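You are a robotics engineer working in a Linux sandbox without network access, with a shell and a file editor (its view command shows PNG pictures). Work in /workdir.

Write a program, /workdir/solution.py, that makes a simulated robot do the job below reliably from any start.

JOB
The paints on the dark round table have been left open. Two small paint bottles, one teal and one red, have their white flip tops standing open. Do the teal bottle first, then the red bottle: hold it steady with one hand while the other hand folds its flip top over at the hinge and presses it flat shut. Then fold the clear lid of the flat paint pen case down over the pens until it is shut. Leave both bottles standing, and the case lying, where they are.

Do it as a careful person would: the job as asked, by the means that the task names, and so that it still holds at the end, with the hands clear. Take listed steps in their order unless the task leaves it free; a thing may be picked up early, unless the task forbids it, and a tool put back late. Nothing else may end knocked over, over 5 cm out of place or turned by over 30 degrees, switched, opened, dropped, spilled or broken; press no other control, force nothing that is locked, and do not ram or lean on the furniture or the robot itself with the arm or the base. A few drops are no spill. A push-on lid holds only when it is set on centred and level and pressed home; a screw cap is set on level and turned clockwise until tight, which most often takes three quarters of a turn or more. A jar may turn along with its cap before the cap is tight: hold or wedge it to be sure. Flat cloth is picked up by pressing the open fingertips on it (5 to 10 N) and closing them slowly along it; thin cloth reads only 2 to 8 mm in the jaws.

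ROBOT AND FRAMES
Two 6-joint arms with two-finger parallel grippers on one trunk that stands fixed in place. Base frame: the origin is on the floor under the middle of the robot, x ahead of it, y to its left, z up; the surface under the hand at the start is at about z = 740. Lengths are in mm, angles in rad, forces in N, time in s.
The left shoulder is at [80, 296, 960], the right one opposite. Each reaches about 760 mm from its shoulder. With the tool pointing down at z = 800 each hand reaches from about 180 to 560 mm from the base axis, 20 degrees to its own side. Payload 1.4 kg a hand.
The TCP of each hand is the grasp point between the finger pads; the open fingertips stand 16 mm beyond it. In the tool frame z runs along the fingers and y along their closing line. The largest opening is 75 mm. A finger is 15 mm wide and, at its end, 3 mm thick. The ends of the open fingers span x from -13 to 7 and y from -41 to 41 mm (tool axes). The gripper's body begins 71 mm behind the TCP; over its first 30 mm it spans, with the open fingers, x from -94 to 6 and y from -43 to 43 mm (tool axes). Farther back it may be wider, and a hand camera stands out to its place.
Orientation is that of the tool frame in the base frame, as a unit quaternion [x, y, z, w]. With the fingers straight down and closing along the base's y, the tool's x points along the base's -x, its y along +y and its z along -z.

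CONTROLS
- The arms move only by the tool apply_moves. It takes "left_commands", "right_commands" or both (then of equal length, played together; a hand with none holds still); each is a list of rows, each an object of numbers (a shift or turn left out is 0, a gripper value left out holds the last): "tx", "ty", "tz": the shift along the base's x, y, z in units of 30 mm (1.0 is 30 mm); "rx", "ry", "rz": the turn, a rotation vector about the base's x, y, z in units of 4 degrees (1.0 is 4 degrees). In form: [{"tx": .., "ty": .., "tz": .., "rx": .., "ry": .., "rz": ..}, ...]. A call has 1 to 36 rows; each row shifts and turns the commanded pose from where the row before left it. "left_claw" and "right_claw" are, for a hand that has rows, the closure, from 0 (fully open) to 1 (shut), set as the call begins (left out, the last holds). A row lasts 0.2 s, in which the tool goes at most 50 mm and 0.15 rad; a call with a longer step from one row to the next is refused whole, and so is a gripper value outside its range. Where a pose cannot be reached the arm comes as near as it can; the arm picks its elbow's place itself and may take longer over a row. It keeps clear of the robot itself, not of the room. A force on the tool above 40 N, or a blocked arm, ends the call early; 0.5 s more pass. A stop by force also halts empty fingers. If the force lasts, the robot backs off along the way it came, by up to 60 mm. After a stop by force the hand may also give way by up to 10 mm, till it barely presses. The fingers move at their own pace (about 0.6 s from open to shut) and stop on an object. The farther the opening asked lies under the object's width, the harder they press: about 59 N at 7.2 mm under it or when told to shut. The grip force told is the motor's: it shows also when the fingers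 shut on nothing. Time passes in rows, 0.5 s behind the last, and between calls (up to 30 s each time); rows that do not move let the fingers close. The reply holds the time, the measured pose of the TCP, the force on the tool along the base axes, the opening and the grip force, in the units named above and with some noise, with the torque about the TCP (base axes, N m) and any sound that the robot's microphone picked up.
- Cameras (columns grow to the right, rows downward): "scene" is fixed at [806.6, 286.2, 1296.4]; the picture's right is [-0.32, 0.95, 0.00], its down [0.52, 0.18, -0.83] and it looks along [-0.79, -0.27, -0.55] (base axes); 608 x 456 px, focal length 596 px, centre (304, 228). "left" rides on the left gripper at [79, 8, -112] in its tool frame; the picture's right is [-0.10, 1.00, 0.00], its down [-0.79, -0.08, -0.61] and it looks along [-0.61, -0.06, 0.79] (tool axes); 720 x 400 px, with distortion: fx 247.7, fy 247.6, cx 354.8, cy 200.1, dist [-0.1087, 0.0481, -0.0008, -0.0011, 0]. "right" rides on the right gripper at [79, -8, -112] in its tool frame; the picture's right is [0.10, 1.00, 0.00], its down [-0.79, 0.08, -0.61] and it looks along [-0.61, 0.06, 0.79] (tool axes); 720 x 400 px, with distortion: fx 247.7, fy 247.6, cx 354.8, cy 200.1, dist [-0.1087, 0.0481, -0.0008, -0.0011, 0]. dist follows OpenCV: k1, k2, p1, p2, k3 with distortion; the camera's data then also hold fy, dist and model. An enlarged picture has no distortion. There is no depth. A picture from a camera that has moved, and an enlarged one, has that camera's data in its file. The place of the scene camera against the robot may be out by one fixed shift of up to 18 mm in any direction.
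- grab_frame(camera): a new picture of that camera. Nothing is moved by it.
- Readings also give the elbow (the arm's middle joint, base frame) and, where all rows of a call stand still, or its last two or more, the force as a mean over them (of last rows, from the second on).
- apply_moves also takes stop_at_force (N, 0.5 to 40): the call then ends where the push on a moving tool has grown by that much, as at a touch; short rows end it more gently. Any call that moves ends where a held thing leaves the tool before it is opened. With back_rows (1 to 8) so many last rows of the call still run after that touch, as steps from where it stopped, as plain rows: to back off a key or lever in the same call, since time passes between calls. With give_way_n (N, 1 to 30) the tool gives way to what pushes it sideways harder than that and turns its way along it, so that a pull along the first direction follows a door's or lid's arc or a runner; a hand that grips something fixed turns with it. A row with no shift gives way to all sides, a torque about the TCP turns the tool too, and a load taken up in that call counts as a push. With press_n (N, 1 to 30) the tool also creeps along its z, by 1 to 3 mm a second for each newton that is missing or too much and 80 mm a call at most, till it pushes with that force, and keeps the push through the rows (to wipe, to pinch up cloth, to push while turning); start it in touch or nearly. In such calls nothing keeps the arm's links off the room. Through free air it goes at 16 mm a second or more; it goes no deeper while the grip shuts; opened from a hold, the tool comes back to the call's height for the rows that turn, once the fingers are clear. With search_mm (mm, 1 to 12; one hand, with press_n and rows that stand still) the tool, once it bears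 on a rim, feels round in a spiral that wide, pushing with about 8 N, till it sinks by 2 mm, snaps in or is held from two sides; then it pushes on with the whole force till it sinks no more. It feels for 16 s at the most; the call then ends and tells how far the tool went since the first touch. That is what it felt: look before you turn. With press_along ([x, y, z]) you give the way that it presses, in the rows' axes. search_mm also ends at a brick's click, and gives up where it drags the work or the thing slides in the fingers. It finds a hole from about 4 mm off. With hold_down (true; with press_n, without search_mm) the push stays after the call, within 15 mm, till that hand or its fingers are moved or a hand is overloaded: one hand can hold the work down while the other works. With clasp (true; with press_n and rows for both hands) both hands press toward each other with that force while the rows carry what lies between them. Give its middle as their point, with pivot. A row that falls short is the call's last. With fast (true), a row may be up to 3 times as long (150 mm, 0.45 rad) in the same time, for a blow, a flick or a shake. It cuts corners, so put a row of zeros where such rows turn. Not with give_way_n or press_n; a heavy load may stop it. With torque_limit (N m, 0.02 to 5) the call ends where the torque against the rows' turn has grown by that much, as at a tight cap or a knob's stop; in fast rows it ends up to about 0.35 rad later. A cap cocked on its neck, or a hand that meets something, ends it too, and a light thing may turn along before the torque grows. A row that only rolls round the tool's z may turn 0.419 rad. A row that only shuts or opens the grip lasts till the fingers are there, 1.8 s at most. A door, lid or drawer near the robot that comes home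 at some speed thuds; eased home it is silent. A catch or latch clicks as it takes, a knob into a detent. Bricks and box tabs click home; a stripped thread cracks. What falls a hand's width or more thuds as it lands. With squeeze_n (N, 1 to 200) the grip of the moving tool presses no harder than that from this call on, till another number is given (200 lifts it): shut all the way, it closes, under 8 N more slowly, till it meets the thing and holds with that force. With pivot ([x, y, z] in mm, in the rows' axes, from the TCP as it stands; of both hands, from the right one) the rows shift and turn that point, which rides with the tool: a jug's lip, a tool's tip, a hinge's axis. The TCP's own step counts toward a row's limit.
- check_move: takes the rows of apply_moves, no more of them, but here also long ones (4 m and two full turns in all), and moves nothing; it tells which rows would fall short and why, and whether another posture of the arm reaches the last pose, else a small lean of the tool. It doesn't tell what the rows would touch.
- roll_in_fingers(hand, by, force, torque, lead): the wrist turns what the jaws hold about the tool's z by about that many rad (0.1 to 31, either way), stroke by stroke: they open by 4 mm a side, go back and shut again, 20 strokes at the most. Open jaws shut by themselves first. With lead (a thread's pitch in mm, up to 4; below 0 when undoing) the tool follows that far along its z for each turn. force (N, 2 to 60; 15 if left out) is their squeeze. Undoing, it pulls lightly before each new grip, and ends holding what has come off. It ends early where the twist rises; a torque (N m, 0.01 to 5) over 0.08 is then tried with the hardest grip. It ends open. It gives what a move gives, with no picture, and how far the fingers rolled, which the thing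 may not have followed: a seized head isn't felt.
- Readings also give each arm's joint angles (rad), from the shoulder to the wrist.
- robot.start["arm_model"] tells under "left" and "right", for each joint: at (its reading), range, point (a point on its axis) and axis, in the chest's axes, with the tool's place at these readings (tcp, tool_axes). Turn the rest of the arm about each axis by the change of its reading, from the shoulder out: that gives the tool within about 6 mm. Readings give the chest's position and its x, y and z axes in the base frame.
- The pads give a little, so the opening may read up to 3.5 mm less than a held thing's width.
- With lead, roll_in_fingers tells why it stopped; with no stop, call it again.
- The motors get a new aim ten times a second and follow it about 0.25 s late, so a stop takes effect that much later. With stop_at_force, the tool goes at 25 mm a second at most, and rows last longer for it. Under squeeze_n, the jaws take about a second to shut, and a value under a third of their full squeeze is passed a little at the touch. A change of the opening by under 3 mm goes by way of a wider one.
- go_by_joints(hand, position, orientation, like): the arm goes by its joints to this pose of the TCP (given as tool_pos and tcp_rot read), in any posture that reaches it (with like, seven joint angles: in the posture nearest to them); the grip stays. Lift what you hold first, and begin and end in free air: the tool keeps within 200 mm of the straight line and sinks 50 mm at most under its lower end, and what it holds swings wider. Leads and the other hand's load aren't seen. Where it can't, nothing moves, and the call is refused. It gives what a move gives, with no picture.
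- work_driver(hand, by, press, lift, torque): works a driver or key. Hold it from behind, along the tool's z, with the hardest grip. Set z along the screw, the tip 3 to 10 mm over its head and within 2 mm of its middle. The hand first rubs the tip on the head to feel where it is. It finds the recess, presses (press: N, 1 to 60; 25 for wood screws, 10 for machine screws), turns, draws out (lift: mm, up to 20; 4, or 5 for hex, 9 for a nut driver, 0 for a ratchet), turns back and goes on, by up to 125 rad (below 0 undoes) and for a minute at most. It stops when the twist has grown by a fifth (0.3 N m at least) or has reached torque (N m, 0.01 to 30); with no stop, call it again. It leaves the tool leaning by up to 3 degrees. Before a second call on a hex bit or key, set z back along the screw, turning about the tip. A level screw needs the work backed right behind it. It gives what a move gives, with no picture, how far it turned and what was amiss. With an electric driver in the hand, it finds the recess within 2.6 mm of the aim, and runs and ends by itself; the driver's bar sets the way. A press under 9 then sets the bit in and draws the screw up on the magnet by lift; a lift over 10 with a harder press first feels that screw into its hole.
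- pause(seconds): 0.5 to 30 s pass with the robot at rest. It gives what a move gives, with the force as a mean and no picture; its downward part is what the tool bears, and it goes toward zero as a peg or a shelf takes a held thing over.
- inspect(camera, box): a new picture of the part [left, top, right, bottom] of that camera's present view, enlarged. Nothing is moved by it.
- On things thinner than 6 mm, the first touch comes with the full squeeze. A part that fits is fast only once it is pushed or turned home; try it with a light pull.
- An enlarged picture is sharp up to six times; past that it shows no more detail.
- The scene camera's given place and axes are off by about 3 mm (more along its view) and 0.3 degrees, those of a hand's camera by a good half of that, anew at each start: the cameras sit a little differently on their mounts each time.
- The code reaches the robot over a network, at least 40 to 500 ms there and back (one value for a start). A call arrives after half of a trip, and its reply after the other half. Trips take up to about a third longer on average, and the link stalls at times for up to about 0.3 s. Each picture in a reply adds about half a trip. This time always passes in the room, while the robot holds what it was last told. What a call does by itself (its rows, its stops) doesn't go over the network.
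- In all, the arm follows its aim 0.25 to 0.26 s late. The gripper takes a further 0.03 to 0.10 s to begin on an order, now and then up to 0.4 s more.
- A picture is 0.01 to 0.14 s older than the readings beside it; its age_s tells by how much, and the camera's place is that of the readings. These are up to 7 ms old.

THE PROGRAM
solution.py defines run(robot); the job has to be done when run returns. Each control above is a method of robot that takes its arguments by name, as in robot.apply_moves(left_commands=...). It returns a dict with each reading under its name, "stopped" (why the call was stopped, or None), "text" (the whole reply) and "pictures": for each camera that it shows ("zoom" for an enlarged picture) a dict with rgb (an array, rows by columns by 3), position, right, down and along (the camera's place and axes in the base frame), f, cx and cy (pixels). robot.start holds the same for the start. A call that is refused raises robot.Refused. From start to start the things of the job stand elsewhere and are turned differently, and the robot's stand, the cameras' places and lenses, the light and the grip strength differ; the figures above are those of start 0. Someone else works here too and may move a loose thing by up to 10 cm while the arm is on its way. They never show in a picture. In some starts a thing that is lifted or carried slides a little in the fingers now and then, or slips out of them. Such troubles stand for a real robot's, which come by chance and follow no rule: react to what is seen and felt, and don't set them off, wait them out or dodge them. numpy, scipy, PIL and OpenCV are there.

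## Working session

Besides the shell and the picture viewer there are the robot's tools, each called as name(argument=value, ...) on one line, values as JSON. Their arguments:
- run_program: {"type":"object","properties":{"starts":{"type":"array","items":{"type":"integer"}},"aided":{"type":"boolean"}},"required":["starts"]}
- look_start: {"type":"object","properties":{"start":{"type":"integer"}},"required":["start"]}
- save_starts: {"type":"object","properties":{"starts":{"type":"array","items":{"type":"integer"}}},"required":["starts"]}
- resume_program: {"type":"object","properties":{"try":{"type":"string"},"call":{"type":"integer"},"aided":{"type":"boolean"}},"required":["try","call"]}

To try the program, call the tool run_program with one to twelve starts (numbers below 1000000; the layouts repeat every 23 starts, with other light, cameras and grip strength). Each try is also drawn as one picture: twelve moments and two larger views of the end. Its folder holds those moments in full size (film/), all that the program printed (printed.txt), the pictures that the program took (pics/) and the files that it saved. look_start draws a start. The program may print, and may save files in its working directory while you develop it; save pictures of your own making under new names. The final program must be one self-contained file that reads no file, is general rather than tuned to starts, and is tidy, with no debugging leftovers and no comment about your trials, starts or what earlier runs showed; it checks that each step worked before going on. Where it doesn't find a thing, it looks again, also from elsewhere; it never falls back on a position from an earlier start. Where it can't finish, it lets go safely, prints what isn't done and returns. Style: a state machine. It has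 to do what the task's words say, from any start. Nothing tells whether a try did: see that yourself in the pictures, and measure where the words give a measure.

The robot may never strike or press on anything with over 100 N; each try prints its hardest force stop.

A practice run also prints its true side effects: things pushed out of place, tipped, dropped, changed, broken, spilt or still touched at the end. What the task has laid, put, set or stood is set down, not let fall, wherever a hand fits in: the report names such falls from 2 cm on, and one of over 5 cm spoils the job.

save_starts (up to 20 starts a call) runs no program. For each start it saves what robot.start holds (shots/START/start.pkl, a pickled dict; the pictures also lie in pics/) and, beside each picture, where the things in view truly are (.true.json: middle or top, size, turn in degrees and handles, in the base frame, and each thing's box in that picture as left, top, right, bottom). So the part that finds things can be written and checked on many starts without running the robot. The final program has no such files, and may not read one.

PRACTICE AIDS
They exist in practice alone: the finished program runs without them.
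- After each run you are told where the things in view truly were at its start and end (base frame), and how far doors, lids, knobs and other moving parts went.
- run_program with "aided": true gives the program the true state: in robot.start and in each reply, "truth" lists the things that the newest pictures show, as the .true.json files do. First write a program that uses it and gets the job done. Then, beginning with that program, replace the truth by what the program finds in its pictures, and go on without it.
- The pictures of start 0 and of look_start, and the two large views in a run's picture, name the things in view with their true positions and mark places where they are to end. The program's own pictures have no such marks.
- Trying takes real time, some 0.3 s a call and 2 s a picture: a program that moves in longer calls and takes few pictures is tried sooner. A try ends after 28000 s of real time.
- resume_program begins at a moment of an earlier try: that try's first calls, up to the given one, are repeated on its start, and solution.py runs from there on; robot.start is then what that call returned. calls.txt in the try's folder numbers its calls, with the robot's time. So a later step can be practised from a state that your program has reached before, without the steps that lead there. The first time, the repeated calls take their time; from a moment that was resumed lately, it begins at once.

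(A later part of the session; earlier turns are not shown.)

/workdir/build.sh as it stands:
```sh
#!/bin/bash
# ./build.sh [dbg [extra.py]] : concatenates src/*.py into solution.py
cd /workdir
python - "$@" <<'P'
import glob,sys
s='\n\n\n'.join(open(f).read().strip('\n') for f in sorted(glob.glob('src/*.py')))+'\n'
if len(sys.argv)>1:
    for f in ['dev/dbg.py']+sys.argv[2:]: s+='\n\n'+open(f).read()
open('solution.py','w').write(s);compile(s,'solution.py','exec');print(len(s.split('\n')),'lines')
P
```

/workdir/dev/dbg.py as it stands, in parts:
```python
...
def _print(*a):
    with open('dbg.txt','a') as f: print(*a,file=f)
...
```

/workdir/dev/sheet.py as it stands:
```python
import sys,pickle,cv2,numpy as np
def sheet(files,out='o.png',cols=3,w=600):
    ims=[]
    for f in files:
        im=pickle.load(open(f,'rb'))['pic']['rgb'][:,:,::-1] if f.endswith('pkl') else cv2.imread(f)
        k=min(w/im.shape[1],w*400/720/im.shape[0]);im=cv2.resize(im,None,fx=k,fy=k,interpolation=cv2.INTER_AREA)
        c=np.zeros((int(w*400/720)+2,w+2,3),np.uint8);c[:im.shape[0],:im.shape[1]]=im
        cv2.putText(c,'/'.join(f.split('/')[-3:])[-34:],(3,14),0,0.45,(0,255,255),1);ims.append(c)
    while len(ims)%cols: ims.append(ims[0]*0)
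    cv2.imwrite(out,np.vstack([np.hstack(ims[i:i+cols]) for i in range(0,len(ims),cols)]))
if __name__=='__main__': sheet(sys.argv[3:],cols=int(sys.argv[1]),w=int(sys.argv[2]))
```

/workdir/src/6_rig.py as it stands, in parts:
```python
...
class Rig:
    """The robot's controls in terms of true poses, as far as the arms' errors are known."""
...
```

View /workdir/runs/015_start119/film.png

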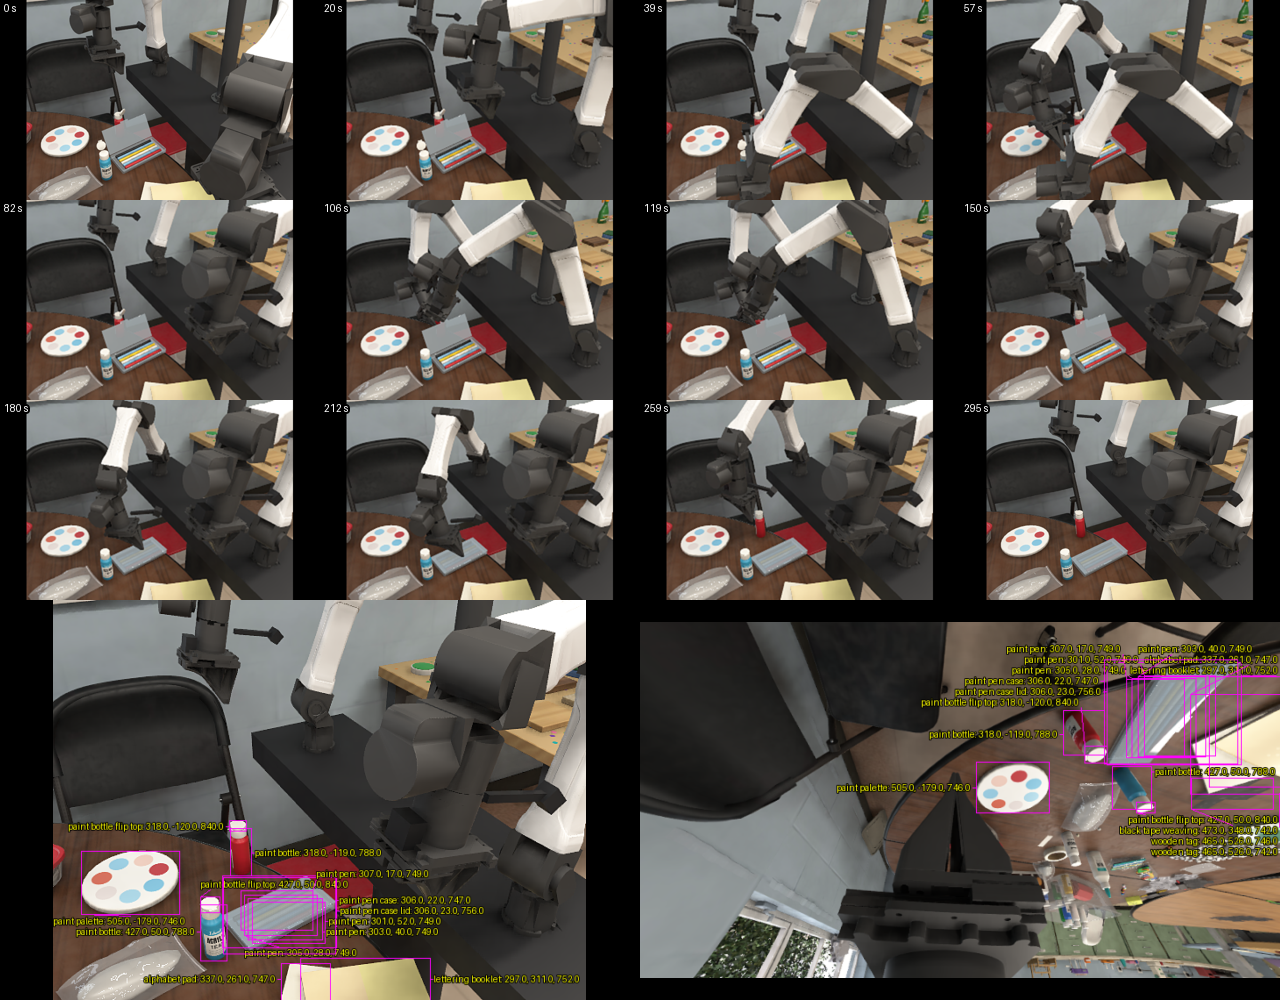

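View /workdir/runs/015_start116/film.png

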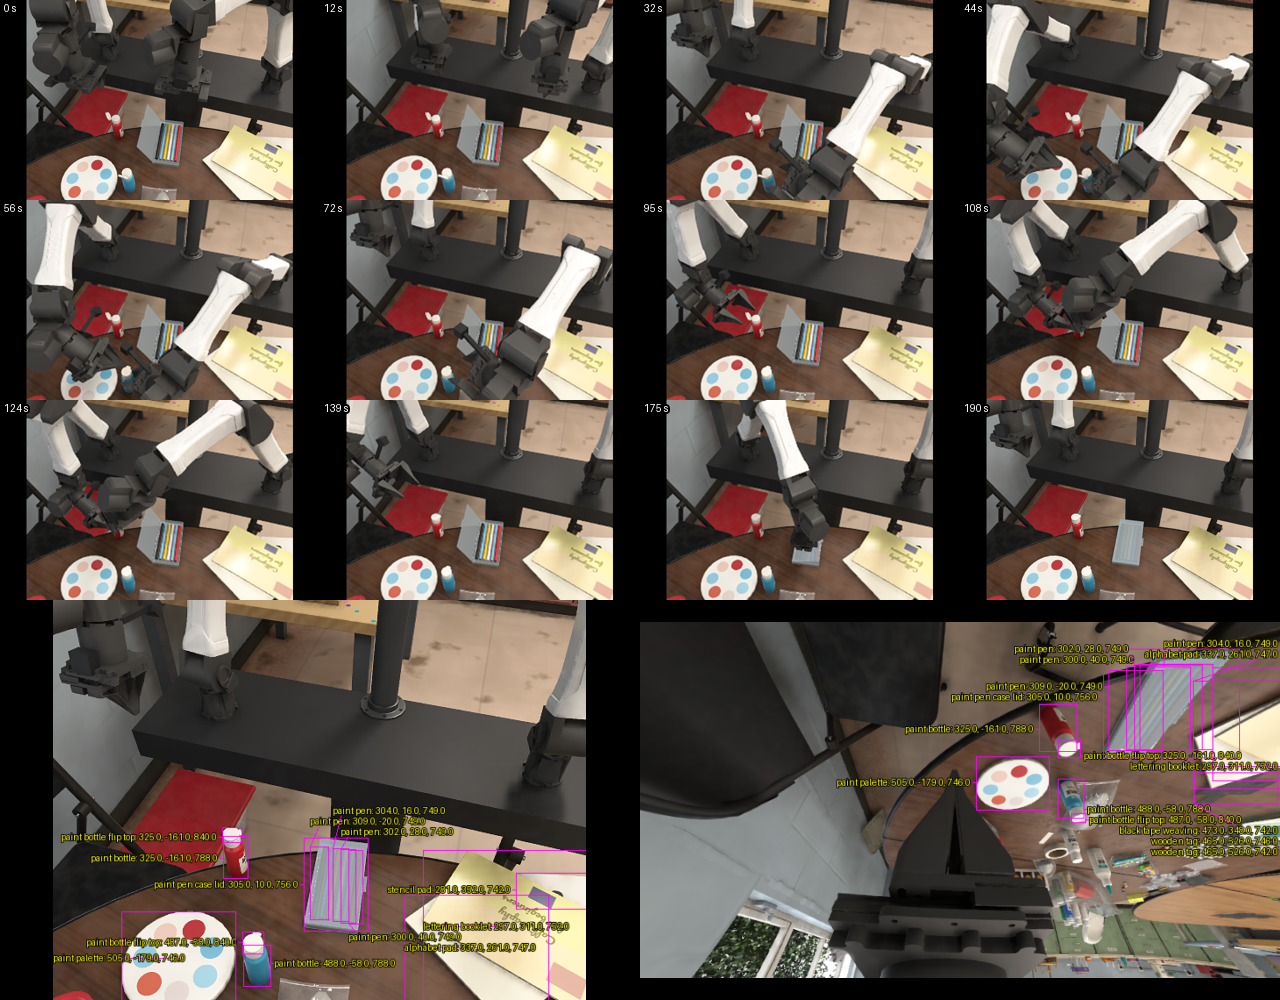

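```bash
cd /workdir; cat dev/dbg.py; echo ------; sed -n 1,40p dev/inject.py; echo ------; cat runs/015_start119/printed.txt; python dev/sheet.py 3 480 runs/015_start119/pics/078_zoom.png runs/015_start119/pics/095_zoom.png runs/015_start119/pics/097_zoom.png runs/015_start119/pics/115_zoom.png runs/015_start119/pics/127_zoom.png runs/015_start119/pics/147_zoom.png; ls runs/015_start119/pics | grep png | tail -22
```

```text
# ---- debugging tail (never in the final file)
import pickle as _pk, time as _tm
_LOG=[];_S={'n':0,'rig':None,'t0':_tm.time(),'c0':_tm.process_time()}
def _print(*a):
    with open('dbg.txt','a') as f: print(*a,file=f)
def _yaw(b): return math.degrees(math.atan2(b.rot[1,0],b.rot[0,0]))
def _desc(b): return f'{b.name} c{b.centre.round(1)} lean{np.degrees(b.rot[:2,2]).round(1)} yaw {_yaw(b):.1f} lid {math.degrees(b.lid):.1f}'
def _ang(R): return f'{"UP" if R[2,0]>0 else "DN"} f{math.degrees(math.atan2(R[1,0],R[0,0])):.0f} tilt{math.degrees(math.acos(min(1,-R[2,2]))):.0f}'
_pi=Picture.__init__
def _pinit(self,data,*s):
    _pi(self,data,*s);self.data=data;self.s=s
Picture.__init__=_pinit
_t=lambda b:(b.name,b.foot,b.rot,b.lid)
_lk=Job.look
def _look(self,camera,fitter,guess,slack):
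    keep=[]
    def g(picture,guess):
        keep.append(picture);return fitter(picture,guess)
    out=_lk(self,camera,g,guess,slack);p=keep[0]
    _S['n']+=1;d=dict(p.data);d['rgb']=cv2.imencode('.png',np.asarray(d['rgb']))[1]
    _pk.dump(dict(kind=fitter.__name__,data=d,hand=[tuple(x) for x in p.s[:2]],bodies=[tuple(b) for b in p.bodies],things=[_t(b) for b in p.things],guess=_t(guess),out=_t(out[0]),q=out[1],e=out[2],cam=camera,state=_S.get('state')),open(f'm{_S["n"]:03d}.pkl','wb'))
    _print(f'    m{_S["n"]:03d} {fitter.__name__} {camera} {"ok" if out.trusted else "NO"} q{out[1]:.2f} e{out[2]:.0f} {_desc(out[0])} moved {np.linalg.norm(out[0].centre-guess.centre):.1f}')
    return out
Job.look=_look
_cal=Rig.calibrate
def _calib(self,side,things):
    out=_cal(self,side,things);_print(f'      cal {side} {np.degrees(self.models[side].at-self.arms[side].at).round(1)}',[b.centre.round(1).tolist() for b in out]);return out
Rig.calibrate=_calib
_r=Rig.reach
def _reach(self,side,goal,*a,**k):
    _S['goal']=goal
    try: return _r(self,side,goal,*a,**k)
    finally: _S['goal']=None
Rig.reach=_reach
_p=Rig.play
def _play(self,side,poses,*a,**k):
    try: return _p(self,side,poses,*a,**k)
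    finally:
        r=self.reading;c=self.command(side);p=self.pose(side);g=_S.get('goal')
        _LOG.append(dict(side=side,t=r['time'],aim=self.aims[side],q=self.angles(side),pose=tuple(p),goal=g and tuple(g),F=r[side+'_wrist_force'],state=_S.get('state'),k=dict(k)));_pk.dump(dict(log=_LOG,start={k:v for k,v in self.robot.start.items() if k!='pictures'}),open('log.pkl','wb'))
        known=('tool_pos','tcp_rot','wrist_force','torque','finger_gap','gripper_force','joint angles','elbow','chest','time','mean force','joints allow','truth')
        e=[l[:200] for l in r['text'].split('\n') if l and not any(w in l.split(':')[0] for w in known)]
        _print(f'      {side[0]} t{r["time"]} at {p.pos.round(1)} {"err" if g else "lag"} {(p.pos-(g or c).pos).round(1)} F{r[side+"_wrist_force"]} gap {self.gap(side)}',e or '')
Rig.play=_play
def _wrapstate(name):
    f=getattr(Job,name)
    def g(self):
        _S['state']=name
        _print(f'{name.upper()} {self.todo[:1]} real {_tm.time()-_S["t0"]:.0f}s cpu {_tm.process_time()-_S["c0"]:.0f}s', f'TROUBLE {self.trouble}' if name=='recover' else '')
        if name=='recover': print(f't{self.rig.reading["time"]} TROUBLE {self.trouble}')
        try: return f(self)
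        finally:
            if name=='reach' and self.hold: _print(f'  hold {self.hold.side} {_ang(self.hold.way.rot[0])} h{self.hold.way.pos[-1,2]-TABLE:.0f} cost {self.hold.cost:.0f}')
            if name=='aim' and self.push: _print(f'  push {self.push.side} {_ang(self.push.way.rot[0])} cost {self.push.cost:.0f}')
            if name in('survey',):
                for b in self.things.values(): _print('  world',_desc(b))
    setattr(Job,name,g)
for _n in('survey','reach','grip','aim','fold','check','release','recover'): _wrapstate(_n)
------
# ---- fault injection into my own program's beliefs (never in the final file)
_F={}
def _pick(self):
    if not _F:
        g=np.random.default_rng(int(np.asarray(self.rig.robot.start['pictures']['scene']['rgb']).sum()))
        _F['g']=g
        for n in NAMES: _F[n]=str(g.choice(['phantom','phantom','miss','half','deaf','blind'] ))
        print('faults',{n:_F[n] for n in NAMES})
    return _F.get(self.name)
_bg=Job.begin
def _begin(self):
    s=_bg(self)
    if self.todo and _pick(self)=='phantom':
        g=_F['g'];_F[self.name]=None;t=self.thing
        self.things[self.name]=t.but(t.foot+g.uniform(50,100)*heading(g.uniform(0,7)),t.rot@turn(g.uniform(-.5,.5)*UP));_print('INJECT phantom',_desc(self.thing))
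    if self.todo and _pick(self)=='blind':
        _F['blind']=(self.name,7);_F[self.name]=None;_print('INJECT blind')
    return s
Job.begin=_begin
_lk2=Job.look
def _look2(self,camera,fitter,guess,slack):
    out=_lk2(self,camera,fitter,guess,slack);n,k=_F.get('blind',(None,0))
    if n==guess.name and k>0 and out.trusted:
        _F['blind']=(n,k-1);_print('INJECT unseen');return Fit(guess,0.,0.)
    return out
Job.look=_look2
_fo=Job.fold
def _fold(self):
    f=_pick(self);rig=self.rig;side=self.push.side
    _F['deaf']=f=='deaf'
    if f in('miss','half'):
        _F[self.name]=None;_print('INJECT',f)
        lookout,above,behind,*sweep=self.way(self.push)
        rig.reach(side,above,10,2.5);self.touched.add(self.name)
        if f=='half':
            rig.reach(side,behind,6,3.,2)
            for pose in sweep[:4 if self.name=='case' else 2]: rig.reach(side,pose,5,tries=1)
        self.presses+=1
        rig.play(side,[shifted(rig.pose(side),30*UP)],10)
        rig.play(side,[Pose(np.r_[rig.command(side).pos[:2],lookout.pos[2]],lookout.rot),lookout],15,rest=1)
------
Both flip tops and the pen case are shut.
063_zoom.png
065_zoom.png
068_zoom.png
072_zoom.png
082_zoom.png
089_zoom.png
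094_zoom.png
095_zoom.png
096_zoom.png
098_zoom.png
118_zoom.png
120_zoom.png
141_zoom.png
146_zoom.png
147_zoom.png
148_zoom.png
149_left.png
150_right.png
155_zoom.png
156_zoom.png
157_zoom.png
177_zoom.png[ WARN:0@0.014] global loadsave.cpp:275 findDecoder imread_('runs/015_start119/pics/078_zoom.png'): can't open/read file: check file path/integrity
Traceback (most recent call last):
  File "/workdir/dev/sheet.py", line 11, in <module>
    if __name__=='__main__': sheet(sys.argv[3:],cols=int(sys.argv[1]),w=int(sys.argv[2]))
                             ~~~~~^^^^^^^^^^^^^^^^^^^^^^^^^^^^^^^^^^^^^^^^^^^^^^^^^^^^^^^
  File "/workdir/dev/sheet.py", line 6, in sheet
    k=min(w/im.shape[1],w*400/720/im.shape[0]);im=cv2.resize(im,None,fx=k,fy=k,interpolation=cv2.INTER_AREA)
            ^^^^^^^^
AttributeError: 'NoneType' object has no attribute 'shape'
```

```bash
cd /workdir; cat > dev/truthlog.py <<'P'
# ---- logs the true case lid and every sound (never in the final file)
_ls=Rig.listen
def _listen(self,reply):
    t=[x for x in (reply.get('truth') or []) if 'case' in str(x.get('name',x))]
    _print('        heard',repr(reply.get('heard')),'|',[ {k:v for k,v in x.items() if k not in('box','size','boxes')} for x in t] if self is not None and reply.get('truth') else None)
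    return _ls(self,reply)
Rig.listen=_listen
P
./build.sh dbg dev/truthlog.py; python dev/sheet.py 3 480 runs/015_start119/pics/{098,118,120,141,155,177}_zoom.png
```

```text
1334 lines
```

View /workdir/o.png

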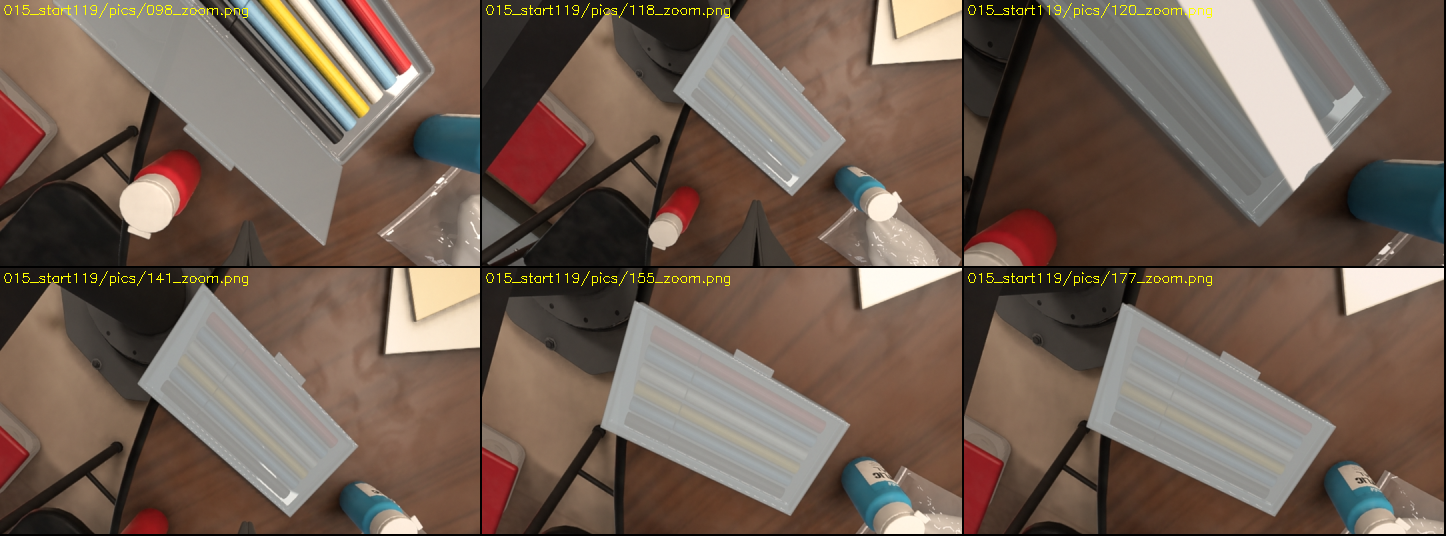

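run_program(starts=[119], aided=true)

```text
start 119: the program ran to its end; ended at 186 s after 90 calls; force stops 0; side effects: none; picture: runs/016_start119/film.png
truly, at the start (base frame, mm): paint bottle middle [430.0, 50.0, 788.0], turned 180.0 degrees; paint bottle flip top middle [430.0, 30.0, 850.0], turned to 110.0 degrees (shut 0.0, open 150.0); paint bottle middle [321.0, -119.0, 788.0], turned 29.0 degrees; paint bottle flip top middle [311.0, -101.0, 850.0], turned to 110.0 degrees (shut 0.0, open 150.0); paint pen case lid middle [314.0, -54.0, 793.0], turned to 120.0 degrees (shut 0.0, open 170.0); stencil pad middle [281.0, 352.0, 742.0], turned -167.0 degrees; lettering booklet middle [297.0, 311.0, 752.0], turned -109.0 degrees; paint pen middle [309.0, -20.0, 749.0], turned -172.0 degrees; paint pen middle [307.0, -8.0, 749.0], turned -172.0 degrees; alphabet pad middle [337.0, 261.0, 747.0], turned -127.0 degrees; paint pen middle [306.0, 4.0, 749.0], turned -172.0 degrees; paint pen middle [304.0, 16.0, 749.0], turned -172.0 degrees; wooden tag middle [465.0, 526.0, 746.0], turned -159.0 degrees; paint pen case middle [305.0, 10.0, 747.0], turned -172.0 degrees; wooden tag middle [465.0, 526.0, 742.0], turned -139.0 degrees; paint pen middle [302.0, 27.0, 749.0], turned -172.0 degrees
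truly, at the end (base frame, mm): paint bottle middle [426.0, 50.0, 788.0], turned -179.0 degrees; paint bottle flip top middle [426.0, 50.0, 840.0], turned to -0.0 degrees (shut 0.0, open 150.0); paint bottle middle [320.0, -119.0, 788.0], turned 28.0 degrees; paint bottle flip top middle [320.0, -119.0, 840.0], turned to -0.0 degrees (shut 0.0, open 150.0); paint pen case lid middle [305.0, 11.0, 756.0], turned to -0.0 degrees (shut 0.0, open 170.0); lettering booklet middle [297.0, 311.0, 752.0], turned -109.0 degrees; stencil pad middle [281.0, 352.0, 742.0], turned -167.0 degrees; alphabet pad middle [337.0, 261.0, 747.0], turned -127.0 degrees; black tape weaving middle [473.0, 348.0, 742.0], turned -85.0 degrees; wooden tag middle [465.0, 526.0, 746.0], turned -159.0 degrees; paint pen middle [300.0, 40.0, 749.0], turned -172.0 degrees; wooden tag middle [465.0, 526.0, 742.0], turned -139.0 degrees; paint palette middle [505.0, -179.0, 746.0], turned 180.0 degrees; paint pen middle [302.0, 28.0, 749.0], turned -172.0 degrees; paint pen middle [309.0, -20.0, 749.0], turned -172.0 degrees; paint pen middle [304.0, 16.0, 749.0], turned -172.0 degrees
truly, parts that move: paint bottle flip top turns from 0 (shut) to 150 (open) degrees: 110 at the start, 110 to 110 on the way, 110 at the end; paint bottle flip top turns from 0 (shut) to 150 (open) degrees: 110 at the start, -0 to 110 on the way, -0 at the end; paint pen case lid turns from 0 (shut) to 170 (open) degrees: 120 at the start, -0 to 120 on the way, -0 at the end; paint bottle flip top turns from 0 (shut) to 150 (open) degrees: -0 at the start, -0 to -0 on the way, -0 at the end; paint bottle flip top turns from 0 (shut) to 150 (open) degrees: 110 at the start, -0 to 110 on the way, -0 at the end; paint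 bottle flip top turns from 0 (shut) to 150 (open) degrees: -0 at the start, -0 to -0 on the way, -0 at the end; paint bottle flip top turns from 0 (shut) to 150 (open) degrees: 110 at the start, -0 to 110 on the way, -0 at the end
Both flip tops and the pen case are shut.
```

```bash
cd /workdir; grep -n -E "^[A-Z]|heard '" runs/016_start119/dbg.txt | cut -c1-200; sed -n "/^AIM \['case'\]/,\$p" runs/016_start119/dbg.txt | cut -c1-230 | head -70; cat > solution.py <<'P'
def run(robot):
    for _ in range(7):
        robot.pause(seconds=27)
P
```

```text
1:SURVEY ['teal'] real 0s cpu 0s 
27:REACH ['teal'] real 53s cpu 5s 
39:REACH ['teal'] real 88s cpu 8s 
49:GRIP ['teal'] real 103s cpu 10s 
67:AIM ['teal'] real 133s cpu 11s 
74:FOLD ['teal'] real 158s cpu 12s 
83:        heard 'click' | [{'name': 'paint pen case lid', 'centre': [314.0, -54.0, 793.0], 'handles': [[317.0, -76.0, 833.0]], 'moves': 'turns', 'axis': [0.99, 0.15, 0.0], 'pivot': [311.0, -32.0, 756
91:CHECK ['teal'] real 207s cpu 12s 
95:RELEASE ['teal'] real 209s cpu 13s 
109:REACH ['red'] real 265s cpu 13s 
119:GRIP ['red'] real 286s cpu 15s 
137:AIM ['red'] real 305s cpu 16s 
144:FOLD ['red'] real 320s cpu 17s 
153:        heard 'click' | [{'name': 'paint pen case lid', 'centre': [314.0, -54.0, 793.0], 'handles': [[317.0, -76.0, 833.0]], 'moves': 'turns', 'axis': [0.99, 0.15, 0.0], 'pivot': [311.0, -32.0, 75
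161:CHECK ['red'] real 343s cpu 17s 
165:RELEASE ['red'] real 345s cpu 18s 
179:AIM ['case'] real 379s cpu 18s 
189:FOLD ['case'] real 407s cpu 25s 
213:        heard 'click' | [{'name': 'paint pen case lid', 'centre': [305.0, 11.0, 756.0], 'handles': [[298.0, 56.0, 756.0]], 'moves': 'turns', 'axis': [0.99, 0.14, 0.0], 'pivot': [311.0, -32.0, 756.
221:CHECK ['case'] real 464s cpu 26s 
225:RELEASE ['case'] real 467s cpu 27s 
AIM ['case'] real 379s cpu 18s 
        heard None | [{'name': 'paint pen case lid', 'centre': [314.0, -54.0, 793.0], 'handles': [[317.0, -76.0, 833.0]], 'moves': 'turns', 'axis': [0.99, 0.15, 0.0], 'pivot': [311.0, -32.0, 756.0], 'now': 120.0, 'shut_open': [0.0
      l t150.4 at [299.4  14.1 950. ] lag [0.  0.5 2.6] F[0.7, 0.3, 0.0] gap 0.0 
        heard None | [{'name': 'paint pen case lid', 'centre': [314.0, -54.0, 793.0], 'handles': [[317.0, -76.0, 833.0]], 'moves': 'turns', 'axis': [0.99, 0.15, 0.0], 'pivot': [311.0, -32.0, 756.0], 'now': 120.0, 'shut_open': [0.0
    m025 track left ok q0.90 e104 case c[306.7   7.7 755.8] lean[-0.2  0.5] yaw 98.5 lid 120.0 moved 9.9
      cal left [ 0.   0.4  0.1  1.3  0.2 -5.2] [[306.5, 7.7, 755.7]]
        heard None | [{'name': 'paint pen case lid', 'centre': [314.0, -54.0, 793.0], 'handles': [[317.0, -76.0, 833.0]], 'moves': 'turns', 'axis': [0.99, 0.15, 0.0], 'pivot': [311.0, -32.0, 756.0], 'now': 120.0, 'shut_open': [0.0
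    m026 track left ok q0.85 e57 teal c[428.2  47.9 837.4] lean[ 0.  -0.4] yaw 92.0 lid 0.9 moved 4.2
      cal left [ 0.   0.4  0.1  1.3  0.2 -5.1] [[428.0, 47.9, 837.2]]
  push left DN f90 tilt0 cost 14
FOLD ['case'] real 407s cpu 25s 
        heard None | [{'name': 'paint pen case lid', 'centre': [314.0, -54.0, 793.0], 'handles': [[317.0, -76.0, 833.0]], 'moves': 'turns', 'axis': [0.99, 0.15, 0.0], 'pivot': [311.0, -32.0, 756.0], 'now': 120.0, 'shut_open': [0.0
      l t155.3 at [ 262.7 -108.8  864. ] err [ 0.2 -3.1  0.3] F[-3.5, 7.7, -0.8] gap 0.0 
        heard None | [{'name': 'paint pen case lid', 'centre': [314.0, -54.0, 793.0], 'handles': [[317.0, -76.0, 833.0]], 'moves': 'turns', 'axis': [0.99, 0.15, 0.0], 'pivot': [311.0, -32.0, 756.0], 'now': 120.0, 'shut_open': [0.0
      l t156.2 at [ 263.3 -104.1  864.6] err [0.9 1.7 0.9] F[-1.4, 5.3, -0.2] gap 0.0 
        heard None | [{'name': 'paint pen case lid', 'centre': [314.0, -54.0, 793.0], 'handles': [[317.0, -76.0, 833.0]], 'moves': 'turns', 'axis': [0.99, 0.15, 0.0], 'pivot': [311.0, -32.0, 756.0], 'now': 120.0, 'shut_open': [0.0
    m027 track left ok q0.94 e44 case c[305.5   8.6 757.4] lean[-0.  0.] yaw 98.8 lid 119.9 moved 2.2
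      cal left [ 0.   0.6  0.2  1.1  0.2 -5.1] [[304.7, 8.2, 756.7]]
        heard None | [{'name': 'paint pen case lid', 'centre': [314.0, -54.0, 793.0], 'handles': [[317.0, -76.0, 833.0]], 'moves': 'turns', 'axis': [0.99, 0.15, 0.0], 'pivot': [311.0, -32.0, 756.0], 'now': 120.0, 'shut_open': [0.0
      l t159.0 at [ 260.9 -103.8  830.1] err [-0.6  1.7 -2.7] F[-1.1, 5.3, 0.8] gap 0.0 
        heard None | [{'name': 'paint pen case lid', 'centre': [314.0, -54.0, 793.0], 'handles': [[317.0, -76.0, 833.0]], 'moves': 'turns', 'axis': [0.99, 0.15, 0.0], 'pivot': [311.0, -32.0, 756.0], 'now': 120.0, 'shut_open': [0.0
      l t160.1 at [ 262.3 -104.8  827.7] err [ 0.9  0.8 -5.1] F[-0.7, 0.7, -1.6] gap 0.0 
        heard None | [{'name': 'paint pen case lid', 'centre': [314.0, -50.0, 795.0], 'handles': [[316.0, -68.0, 837.0]], 'moves': 'turns', 'axis': [0.99, 0.15, 0.0], 'pivot': [311.0, -32.0, 756.0], 'now': 114.3, 'shut_open': [0.0
      l t161.7 at [259.3 -88.4 834.7] err [ 0.9 -2.9  1.9] F[3.8, -8.5, 0.3] gap 0.0 
        heard None | [{'name': 'paint pen case lid', 'centre': [312.0, -37.0, 799.0], 'handles': [[312.0, -43.0, 844.0]], 'moves': 'turns', 'axis': [0.99, 0.15, 0.0], 'pivot': [311.0, -32.0, 756.0], 'now': 97.0, 'shut_open': [0.0,
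      l t163.6 at [255.7 -63.7 840.6] err [ 0.7  0.1 -0.2] F[1.4, -4.9, -0.7] gap 0.0 
        heard None | [{'name': 'paint pen case lid', 'centre': [310.0, -24.0, 799.0], 'handles': [[308.0, -16.0, 843.0]], 'moves': 'turns', 'axis': [0.99, 0.15, 0.0], 'pivot': [311.0, -32.0, 756.0], 'now': 79.4, 'shut_open': [0.0,
      l t165.3 at [251.6 -40.3 844.2] err [ 0.3 -0.3  1.4] F[4.0, -9.0, -1.6] gap 0.0 
        heard None | [{'name': 'paint pen case lid', 'centre': [307.0, -5.0, 790.0], 'handles': [[303.0, 23.0, 825.0]], 'moves': 'turns', 'axis': [0.99, 0.15, 0.0], 'pivot': [311.0, -32.0, 756.0], 'now': 50.9, 'shut_open': [0.0, 1
      l t167.6 at [264.7  -4.6 832.2] err [ 0.5  1.  -0.6] F[2.0, -5.5, -0.7] gap 0.0 
        heard None | [{'name': 'paint pen case lid', 'centre': [305.0, 5.0, 777.0], 'handles': [[300.0, 44.0, 799.0]], 'moves': 'turns', 'axis': [0.99, 0.14, 0.0], 'pivot': [311.0, -32.0, 756.0], 'now': 29.2, 'shut_open': [0.0, 17
      l t169.8 at [282.   19.8 813. ] err [0.4 0.5 1.1] F[2.7, -6.3, -1.4] gap 0.0 
        heard None | [{'name': 'paint pen case lid', 'centre': [305.0, 10.0, 765.0], 'handles': [[298.0, 53.0, 775.0]], 'moves': 'turns', 'axis': [0.99, 0.14, 0.0], 'pivot': [311.0, -32.0, 756.0], 'now': 12.4, 'shut_open': [0.0, 1
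      l t172.1 at [300.1  31.8 791.4] err [-0.8  0.4 -0.4] F[-0.4, -1.1, 0.9] gap 0.0 
        heard 'click' | [{'name': 'paint pen case lid', 'centre': [305.0, 11.0, 756.0], 'handles': [[298.0, 56.0, 756.0]], 'moves': 'turns', 'axis': [0.99, 0.14, 0.0], 'pivot': [311.0, -32.0, 756.0], 'now': -0.0, 'shut_open': [0.0
      l t173.4 at [302.   32.6 778.8] err [1.2 0.3 0. ] F[0.2, -0.2, 2.0] gap 0.0 ['heard: click']
        heard None | [{'name': 'paint pen case lid', 'centre': [305.0, 11.0, 756.0], 'handles': [[298.0, 56.0, 756.0]], 'moves': 'turns', 'axis': [0.99, 0.14, 0.0], 'pivot': [311.0, -32.0, 756.0], 'now': -0.0, 'shut_open': [0.0, 1
      l t174.7 at [301.4  32.9 774.7] lag [ 1.3 -3.9  7.7] F[-0.2, -0.3, 3.6] gap 0.0 
        heard None | [{'name': 'paint pen case lid', 'centre': [305.0, 11.0, 756.0], 'handles': [[298.0, 56.0, 756.0]], 'moves': 'turns', 'axis': [0.99, 0.14, 0.0], 'pivot': [311.0, -32.0, 756.0], 'now': -0.0, 'shut_open': [0.0, 1
      l t176.1 at [299.3  34.9 800. ] lag [-2.1  2.  -4.6] F[0.8, -1.2, -3.1] gap 0.0 
        heard None | [{'name': 'paint pen case lid', 'centre': [305.0, 11.0, 756.0], 'handles': [[298.0, 56.0, 756.0]], 'moves': 'turns', 'axis': [0.99, 0.14, 0.0], 'pivot': [311.0, -32.0, 756.0], 'now': -0.0, 'shut_open': [0.0, 1
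      l t179.4 at [305.6   8.7 954.1] lag [ 1.1  0.8 -0.9] F[-2.6, 5.2, -1.6] gap 0.0 
CHECK ['case'] real 464s cpu 26s 
        heard None | [{'name': 'paint pen case lid', 'centre': [305.0, 11.0, 756.0], 'handles': [[298.0, 56.0, 756.0]], 'moves': 'turns', 'axis': [0.99, 0.14, 0.0], 'pivot': [311.0, -32.0, 756.0], 'now': -0.0, 'shut_open': [0.0, 1
    m028 read_lid left ok q0.96 e74 case c[305.4   7.4 754.2] lean[-0.   0.2] yaw 98.3 lid 0.3 moved 2.7
      cal left [ 0.   0.6  0.2  1.1  0.2 -5.1] [[305.5, 7.5, 754.4]]
RELEASE ['case'] real 467s cpu 27s 
        heard None | [{'name': 'paint pen case lid', 'centre': [305.0, 11.0, 756.0], 'handles': [[298.0, 56.0, 756.0]], 'moves': 'turns', 'axis': [0.99, 0.14, 0.0], 'pivot': [311.0, -32.0, 756.0], 'now': -0.0, 'shut_open': [0.0, 1
      l t186.1 at [251.2 329.8 999. ] lag [ 0.8 -0.1 -0.7] F[2.0, -0.3, 2.5] gap 0.0 
```

run_program(starts=[116,121,124], aided=true)

```text
start 116: the program ran to its end; ended at 195 s after 7 calls; force stops 0; side effects: none; picture: runs/017_start116/film.png
truly, at the start (base frame, mm): paint bottle middle [488.0, -57.0, 788.0], turned -91.0 degrees; paint bottle flip top middle [508.0, -58.0, 850.0], turned to 110.0 degrees (shut 0.0, open 150.0); paint bottle middle [326.0, -161.0, 788.0], turned -151.0 degrees; paint bottle flip top middle [336.0, -179.0, 850.0], turned to 110.0 degrees (shut 0.0, open 150.0); paint pen case lid middle [314.0, -54.0, 793.0], turned to 120.0 degrees (shut 0.0, open 170.0); paint pen middle [300.0, 39.0, 749.0], turned -172.0 degrees; paint pen middle [302.0, 27.0, 749.0], turned -172.0 degrees; paint pen middle [304.0, 16.0, 749.0], turned -172.0 degrees; paint pen middle [306.0, 4.0, 749.0], turned -172.0 degrees; paint pen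 middle [307.0, -8.0, 749.0], turned -172.0 degrees; paint pen case middle [305.0, 10.0, 747.0], turned -172.0 degrees; paint pen middle [309.0, -20.0, 749.0], turned -172.0 degrees; paint palette middle [505.0, -179.0, 746.0], turned 180.0 degrees; alphabet pad middle [337.0, 261.0, 747.0], turned -127.0 degrees; lettering booklet middle [297.0, 311.0, 752.0], turned -109.0 degrees; wiggle eye bag middle [551.0, 44.0, 763.0], turned -169.0 degrees
truly, at the end (base frame, mm): paint bottle middle [488.0, -57.0, 788.0], turned -91.0 degrees; paint bottle flip top middle [508.0, -58.0, 850.0], turned to 110.0 degrees (shut 0.0, open 150.0); paint bottle middle [326.0, -161.0, 788.0], turned -151.0 degrees; paint bottle flip top middle [336.0, -179.0, 850.0], turned to 110.0 degrees (shut 0.0, open 150.0); paint pen case lid middle [314.0, -54.0, 793.0], turned to 120.0 degrees (shut 0.0, open 170.0); paint pen middle [300.0, 39.0, 749.0], turned -172.0 degrees; paint pen middle [302.0, 27.0, 749.0], turned -172.0 degrees; paint pen middle [304.0, 16.0, 749.0], turned -172.0 degrees; paint pen middle [306.0, 4.0, 749.0], turned -172.0 degrees; paint pen middle [307.0, -8.0, 749.0], turned -172.0 degrees; paint pen case middle [305.0, 10.0, 747.0], turned -172.0 degrees; paint pen middle [309.0, -20.0, 749.0], turned -172.0 degrees; paint palette middle [505.0, -179.0, 746.0], turned 180.0 degrees; alphabet pad middle [337.0, 261.0, 747.0], turned -127.0 degrees; lettering booklet middle [297.0, 311.0, 752.0], turned -109.0 degrees; wiggle eye bag middle [551.0, 44.0, 763.0], turned -169.0 degrees
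truly, parts that move: paint bottle flip top turns from 0 (shut) to 150 (open) degrees: 110 at the start, 110 to 110 on the way, 110 at the end; paint bottle flip top turns from 0 (shut) to 150 (open) degrees: 110 at the start, 110 to 110 on the way, 110 at the end; paint pen case lid turns from 0 (shut) to 170 (open) degrees: 120 at the start, 120 to 120 on the way, 120 at the end

start 121: the program ran to its end; ended at 194 s after 7 calls; force stops 0; side effects: none; picture: runs/017_start121/film.png
truly, at the start (base frame, mm): paint bottle middle [430.0, 100.0, 788.0], turned 180.0 degrees; paint bottle flip top middle [430.0, 80.0, 850.0], turned to 110.0 degrees (shut 0.0, open 150.0); paint bottle middle [387.0, -56.0, 788.0], turned -126.0 degrees; paint bottle flip top middle [403.0, -68.0, 850.0], turned to 110.0 degrees (shut 0.0, open 150.0); paint pen case lid middle [314.0, -4.0, 793.0], turned to 120.0 degrees (shut 0.0, open 170.0); paint pen middle [300.0, 89.0, 749.0], turned -172.0 degrees; paint pen middle [302.0, 77.0, 749.0], turned -172.0 degrees; paint pen middle [304.0, 66.0, 749.0], turned -172.0 degrees; paint pen middle [306.0, 54.0, 749.0], turned -172.0 degrees; paint pen case middle [305.0, 60.0, 747.0], turned -172.0 degrees; paint pen middle [307.0, 42.0, 749.0], turned -172.0 degrees; paint pen middle [309.0, 30.0, 749.0], turned -172.0 degrees; alphabet pad middle [337.0, 311.0, 747.0], turned -127.0 degrees; paint palette middle [505.0, -129.0, 746.0], turned 180.0 degrees; lettering booklet middle [297.0, 361.0, 752.0], turned -109.0 degrees; wiggle eye bag middle [551.0, 94.0, 763.0], turned -169.0 degrees
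truly, at the end (base frame, mm): paint bottle middle [430.0, 100.0, 788.0], turned 180.0 degrees; paint bottle flip top middle [430.0, 80.0, 850.0], turned to 110.0 degrees (shut 0.0, open 150.0); paint bottle middle [387.0, -56.0, 788.0], turned -126.0 degrees; paint bottle flip top middle [403.0, -68.0, 850.0], turned to 110.0 degrees (shut 0.0, open 150.0); paint pen case lid middle [314.0, -4.0, 793.0], turned to 120.0 degrees (shut 0.0, open 170.0); paint pen middle [300.0, 89.0, 749.0], turned -172.0 degrees; paint pen middle [302.0, 77.0, 749.0], turned -172.0 degrees; paint pen middle [304.0, 66.0, 749.0], turned -172.0 degrees; paint pen middle [306.0, 54.0, 749.0], turned -172.0 degrees; paint pen case middle [305.0, 60.0, 747.0], turned -172.0 degrees; paint pen middle [307.0, 42.0, 749.0], turned -172.0 degrees; paint pen middle [309.0, 30.0, 749.0], turned -172.0 degrees; alphabet pad middle [337.0, 311.0, 747.0], turned -127.0 degrees; paint palette middle [505.0, -129.0, 746.0], turned 180.0 degrees; lettering booklet middle [297.0, 361.0, 752.0], turned -109.0 degrees; wiggle eye bag middle [551.0, 94.0, 763.0], turned -169.0 degrees
truly, parts that move: paint bottle flip top turns from 0 (shut) to 150 (open) degrees: 110 at the start, 110 to 110 on the way, 110 at the end; paint bottle flip top turns from 0 (shut) to 150 (open) degrees: 110 at the start, 110 to 110 on the way, 110 at the end; paint pen case lid turns from 0 (shut) to 170 (open) degrees: 120 at the start, 120 to 120 on the way, 120 at the end

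start 124: the program ran to its end; ended at 195 s after 7 calls; force stops 0; side effects: none; picture: runs/017_start124/film.png
truly, at the start (base frame, mm): paint bottle middle [430.0, 100.0, 788.0], turned 180.0 degrees; paint bottle flip top middle [430.0, 80.0, 850.0], turned to 110.0 degrees (shut 0.0, open 150.0); paint bottle middle [312.0, -77.0, 788.0], turned -117.0 degrees; paint bottle flip top middle [330.0, -86.0, 850.0], turned to 110.0 degrees (shut 0.0, open 150.0); paint pen case lid middle [314.0, -4.0, 793.0], turned to 120.0 degrees (shut 0.0, open 170.0); paint pen middle [300.0, 89.0, 749.0], turned -172.0 degrees; paint pen middle [302.0, 77.0, 749.0], turned -172.0 degrees; paint pen middle [304.0, 66.0, 749.0], turned -172.0 degrees; paint pen middle [306.0, 54.0, 749.0], turned -172.0 degrees; paint pen case middle [305.0, 60.0, 747.0], turned -172.0 degrees; paint pen middle [307.0, 42.0, 749.0], turned -172.0 degrees; paint pen middle [309.0, 30.0, 749.0], turned -172.0 degrees; alphabet pad middle [337.0, 311.0, 747.0], turned -127.0 degrees; paint palette middle [505.0, -129.0, 746.0], turned 180.0 degrees; lettering booklet middle [297.0, 361.0, 752.0], turned -109.0 degrees; wiggle eye bag middle [551.0, 94.0, 763.0], turned -169.0 degrees
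truly, at the end (base frame, mm): paint bottle middle [430.0, 100.0, 788.0], turned 180.0 degrees; paint bottle flip top middle [430.0, 80.0, 850.0], turned to 110.0 degrees (shut 0.0, open 150.0); paint bottle middle [312.0, -77.0, 788.0], turned -117.0 degrees; paint bottle flip top middle [330.0, -86.0, 850.0], turned to 110.0 degrees (shut 0.0, open 150.0); paint pen case lid middle [314.0, -4.0, 793.0], turned to 120.0 degrees (shut 0.0, open 170.0); paint pen middle [300.0, 89.0, 749.0], turned -172.0 degrees; paint pen middle [302.0, 77.0, 749.0], turned -172.0 degrees; paint pen middle [304.0, 66.0, 749.0], turned -172.0 degrees; paint pen middle [306.0, 54.0, 749.0], turned -172.0 degrees; paint pen case middle [305.0, 60.0, 747.0], turned -172.0 degrees; paint pen middle [307.0, 42.0, 749.0], turned -172.0 degrees; paint pen middle [309.0, 30.0, 749.0], turned -172.0 degrees; alphabet pad middle [337.0, 311.0, 747.0], turned -127.0 degrees; paint palette middle [505.0, -129.0, 746.0], turned 180.0 degrees; lettering booklet middle [297.0, 361.0, 752.0], turned -109.0 degrees; wiggle eye bag middle [551.0, 94.0, 763.0], turned -169.0 degrees
truly, parts that move: paint bottle flip top turns from 0 (shut) to 150 (open) degrees: 110 at the start, 110 to 110 on the way, 110 at the end; paint bottle flip top turns from 0 (shut) to 150 (open) degrees: 110 at the start, 110 to 110 on the way, 110 at the end; paint pen case lid turns from 0 (shut) to 170 (open) degrees: 120 at the start, 120 to 120 on the way, 120 at the end
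```

```bash
cd /workdir; ./build.sh; md5sum solution.py old/solution_final_candidate.py
```

```text
1265 lines
5ec08de3470f64ba8088cafd45fdd0d7  solution.py
5ec08de3470f64ba8088cafd45fdd0d7  old/solution_final_candidate.py
```

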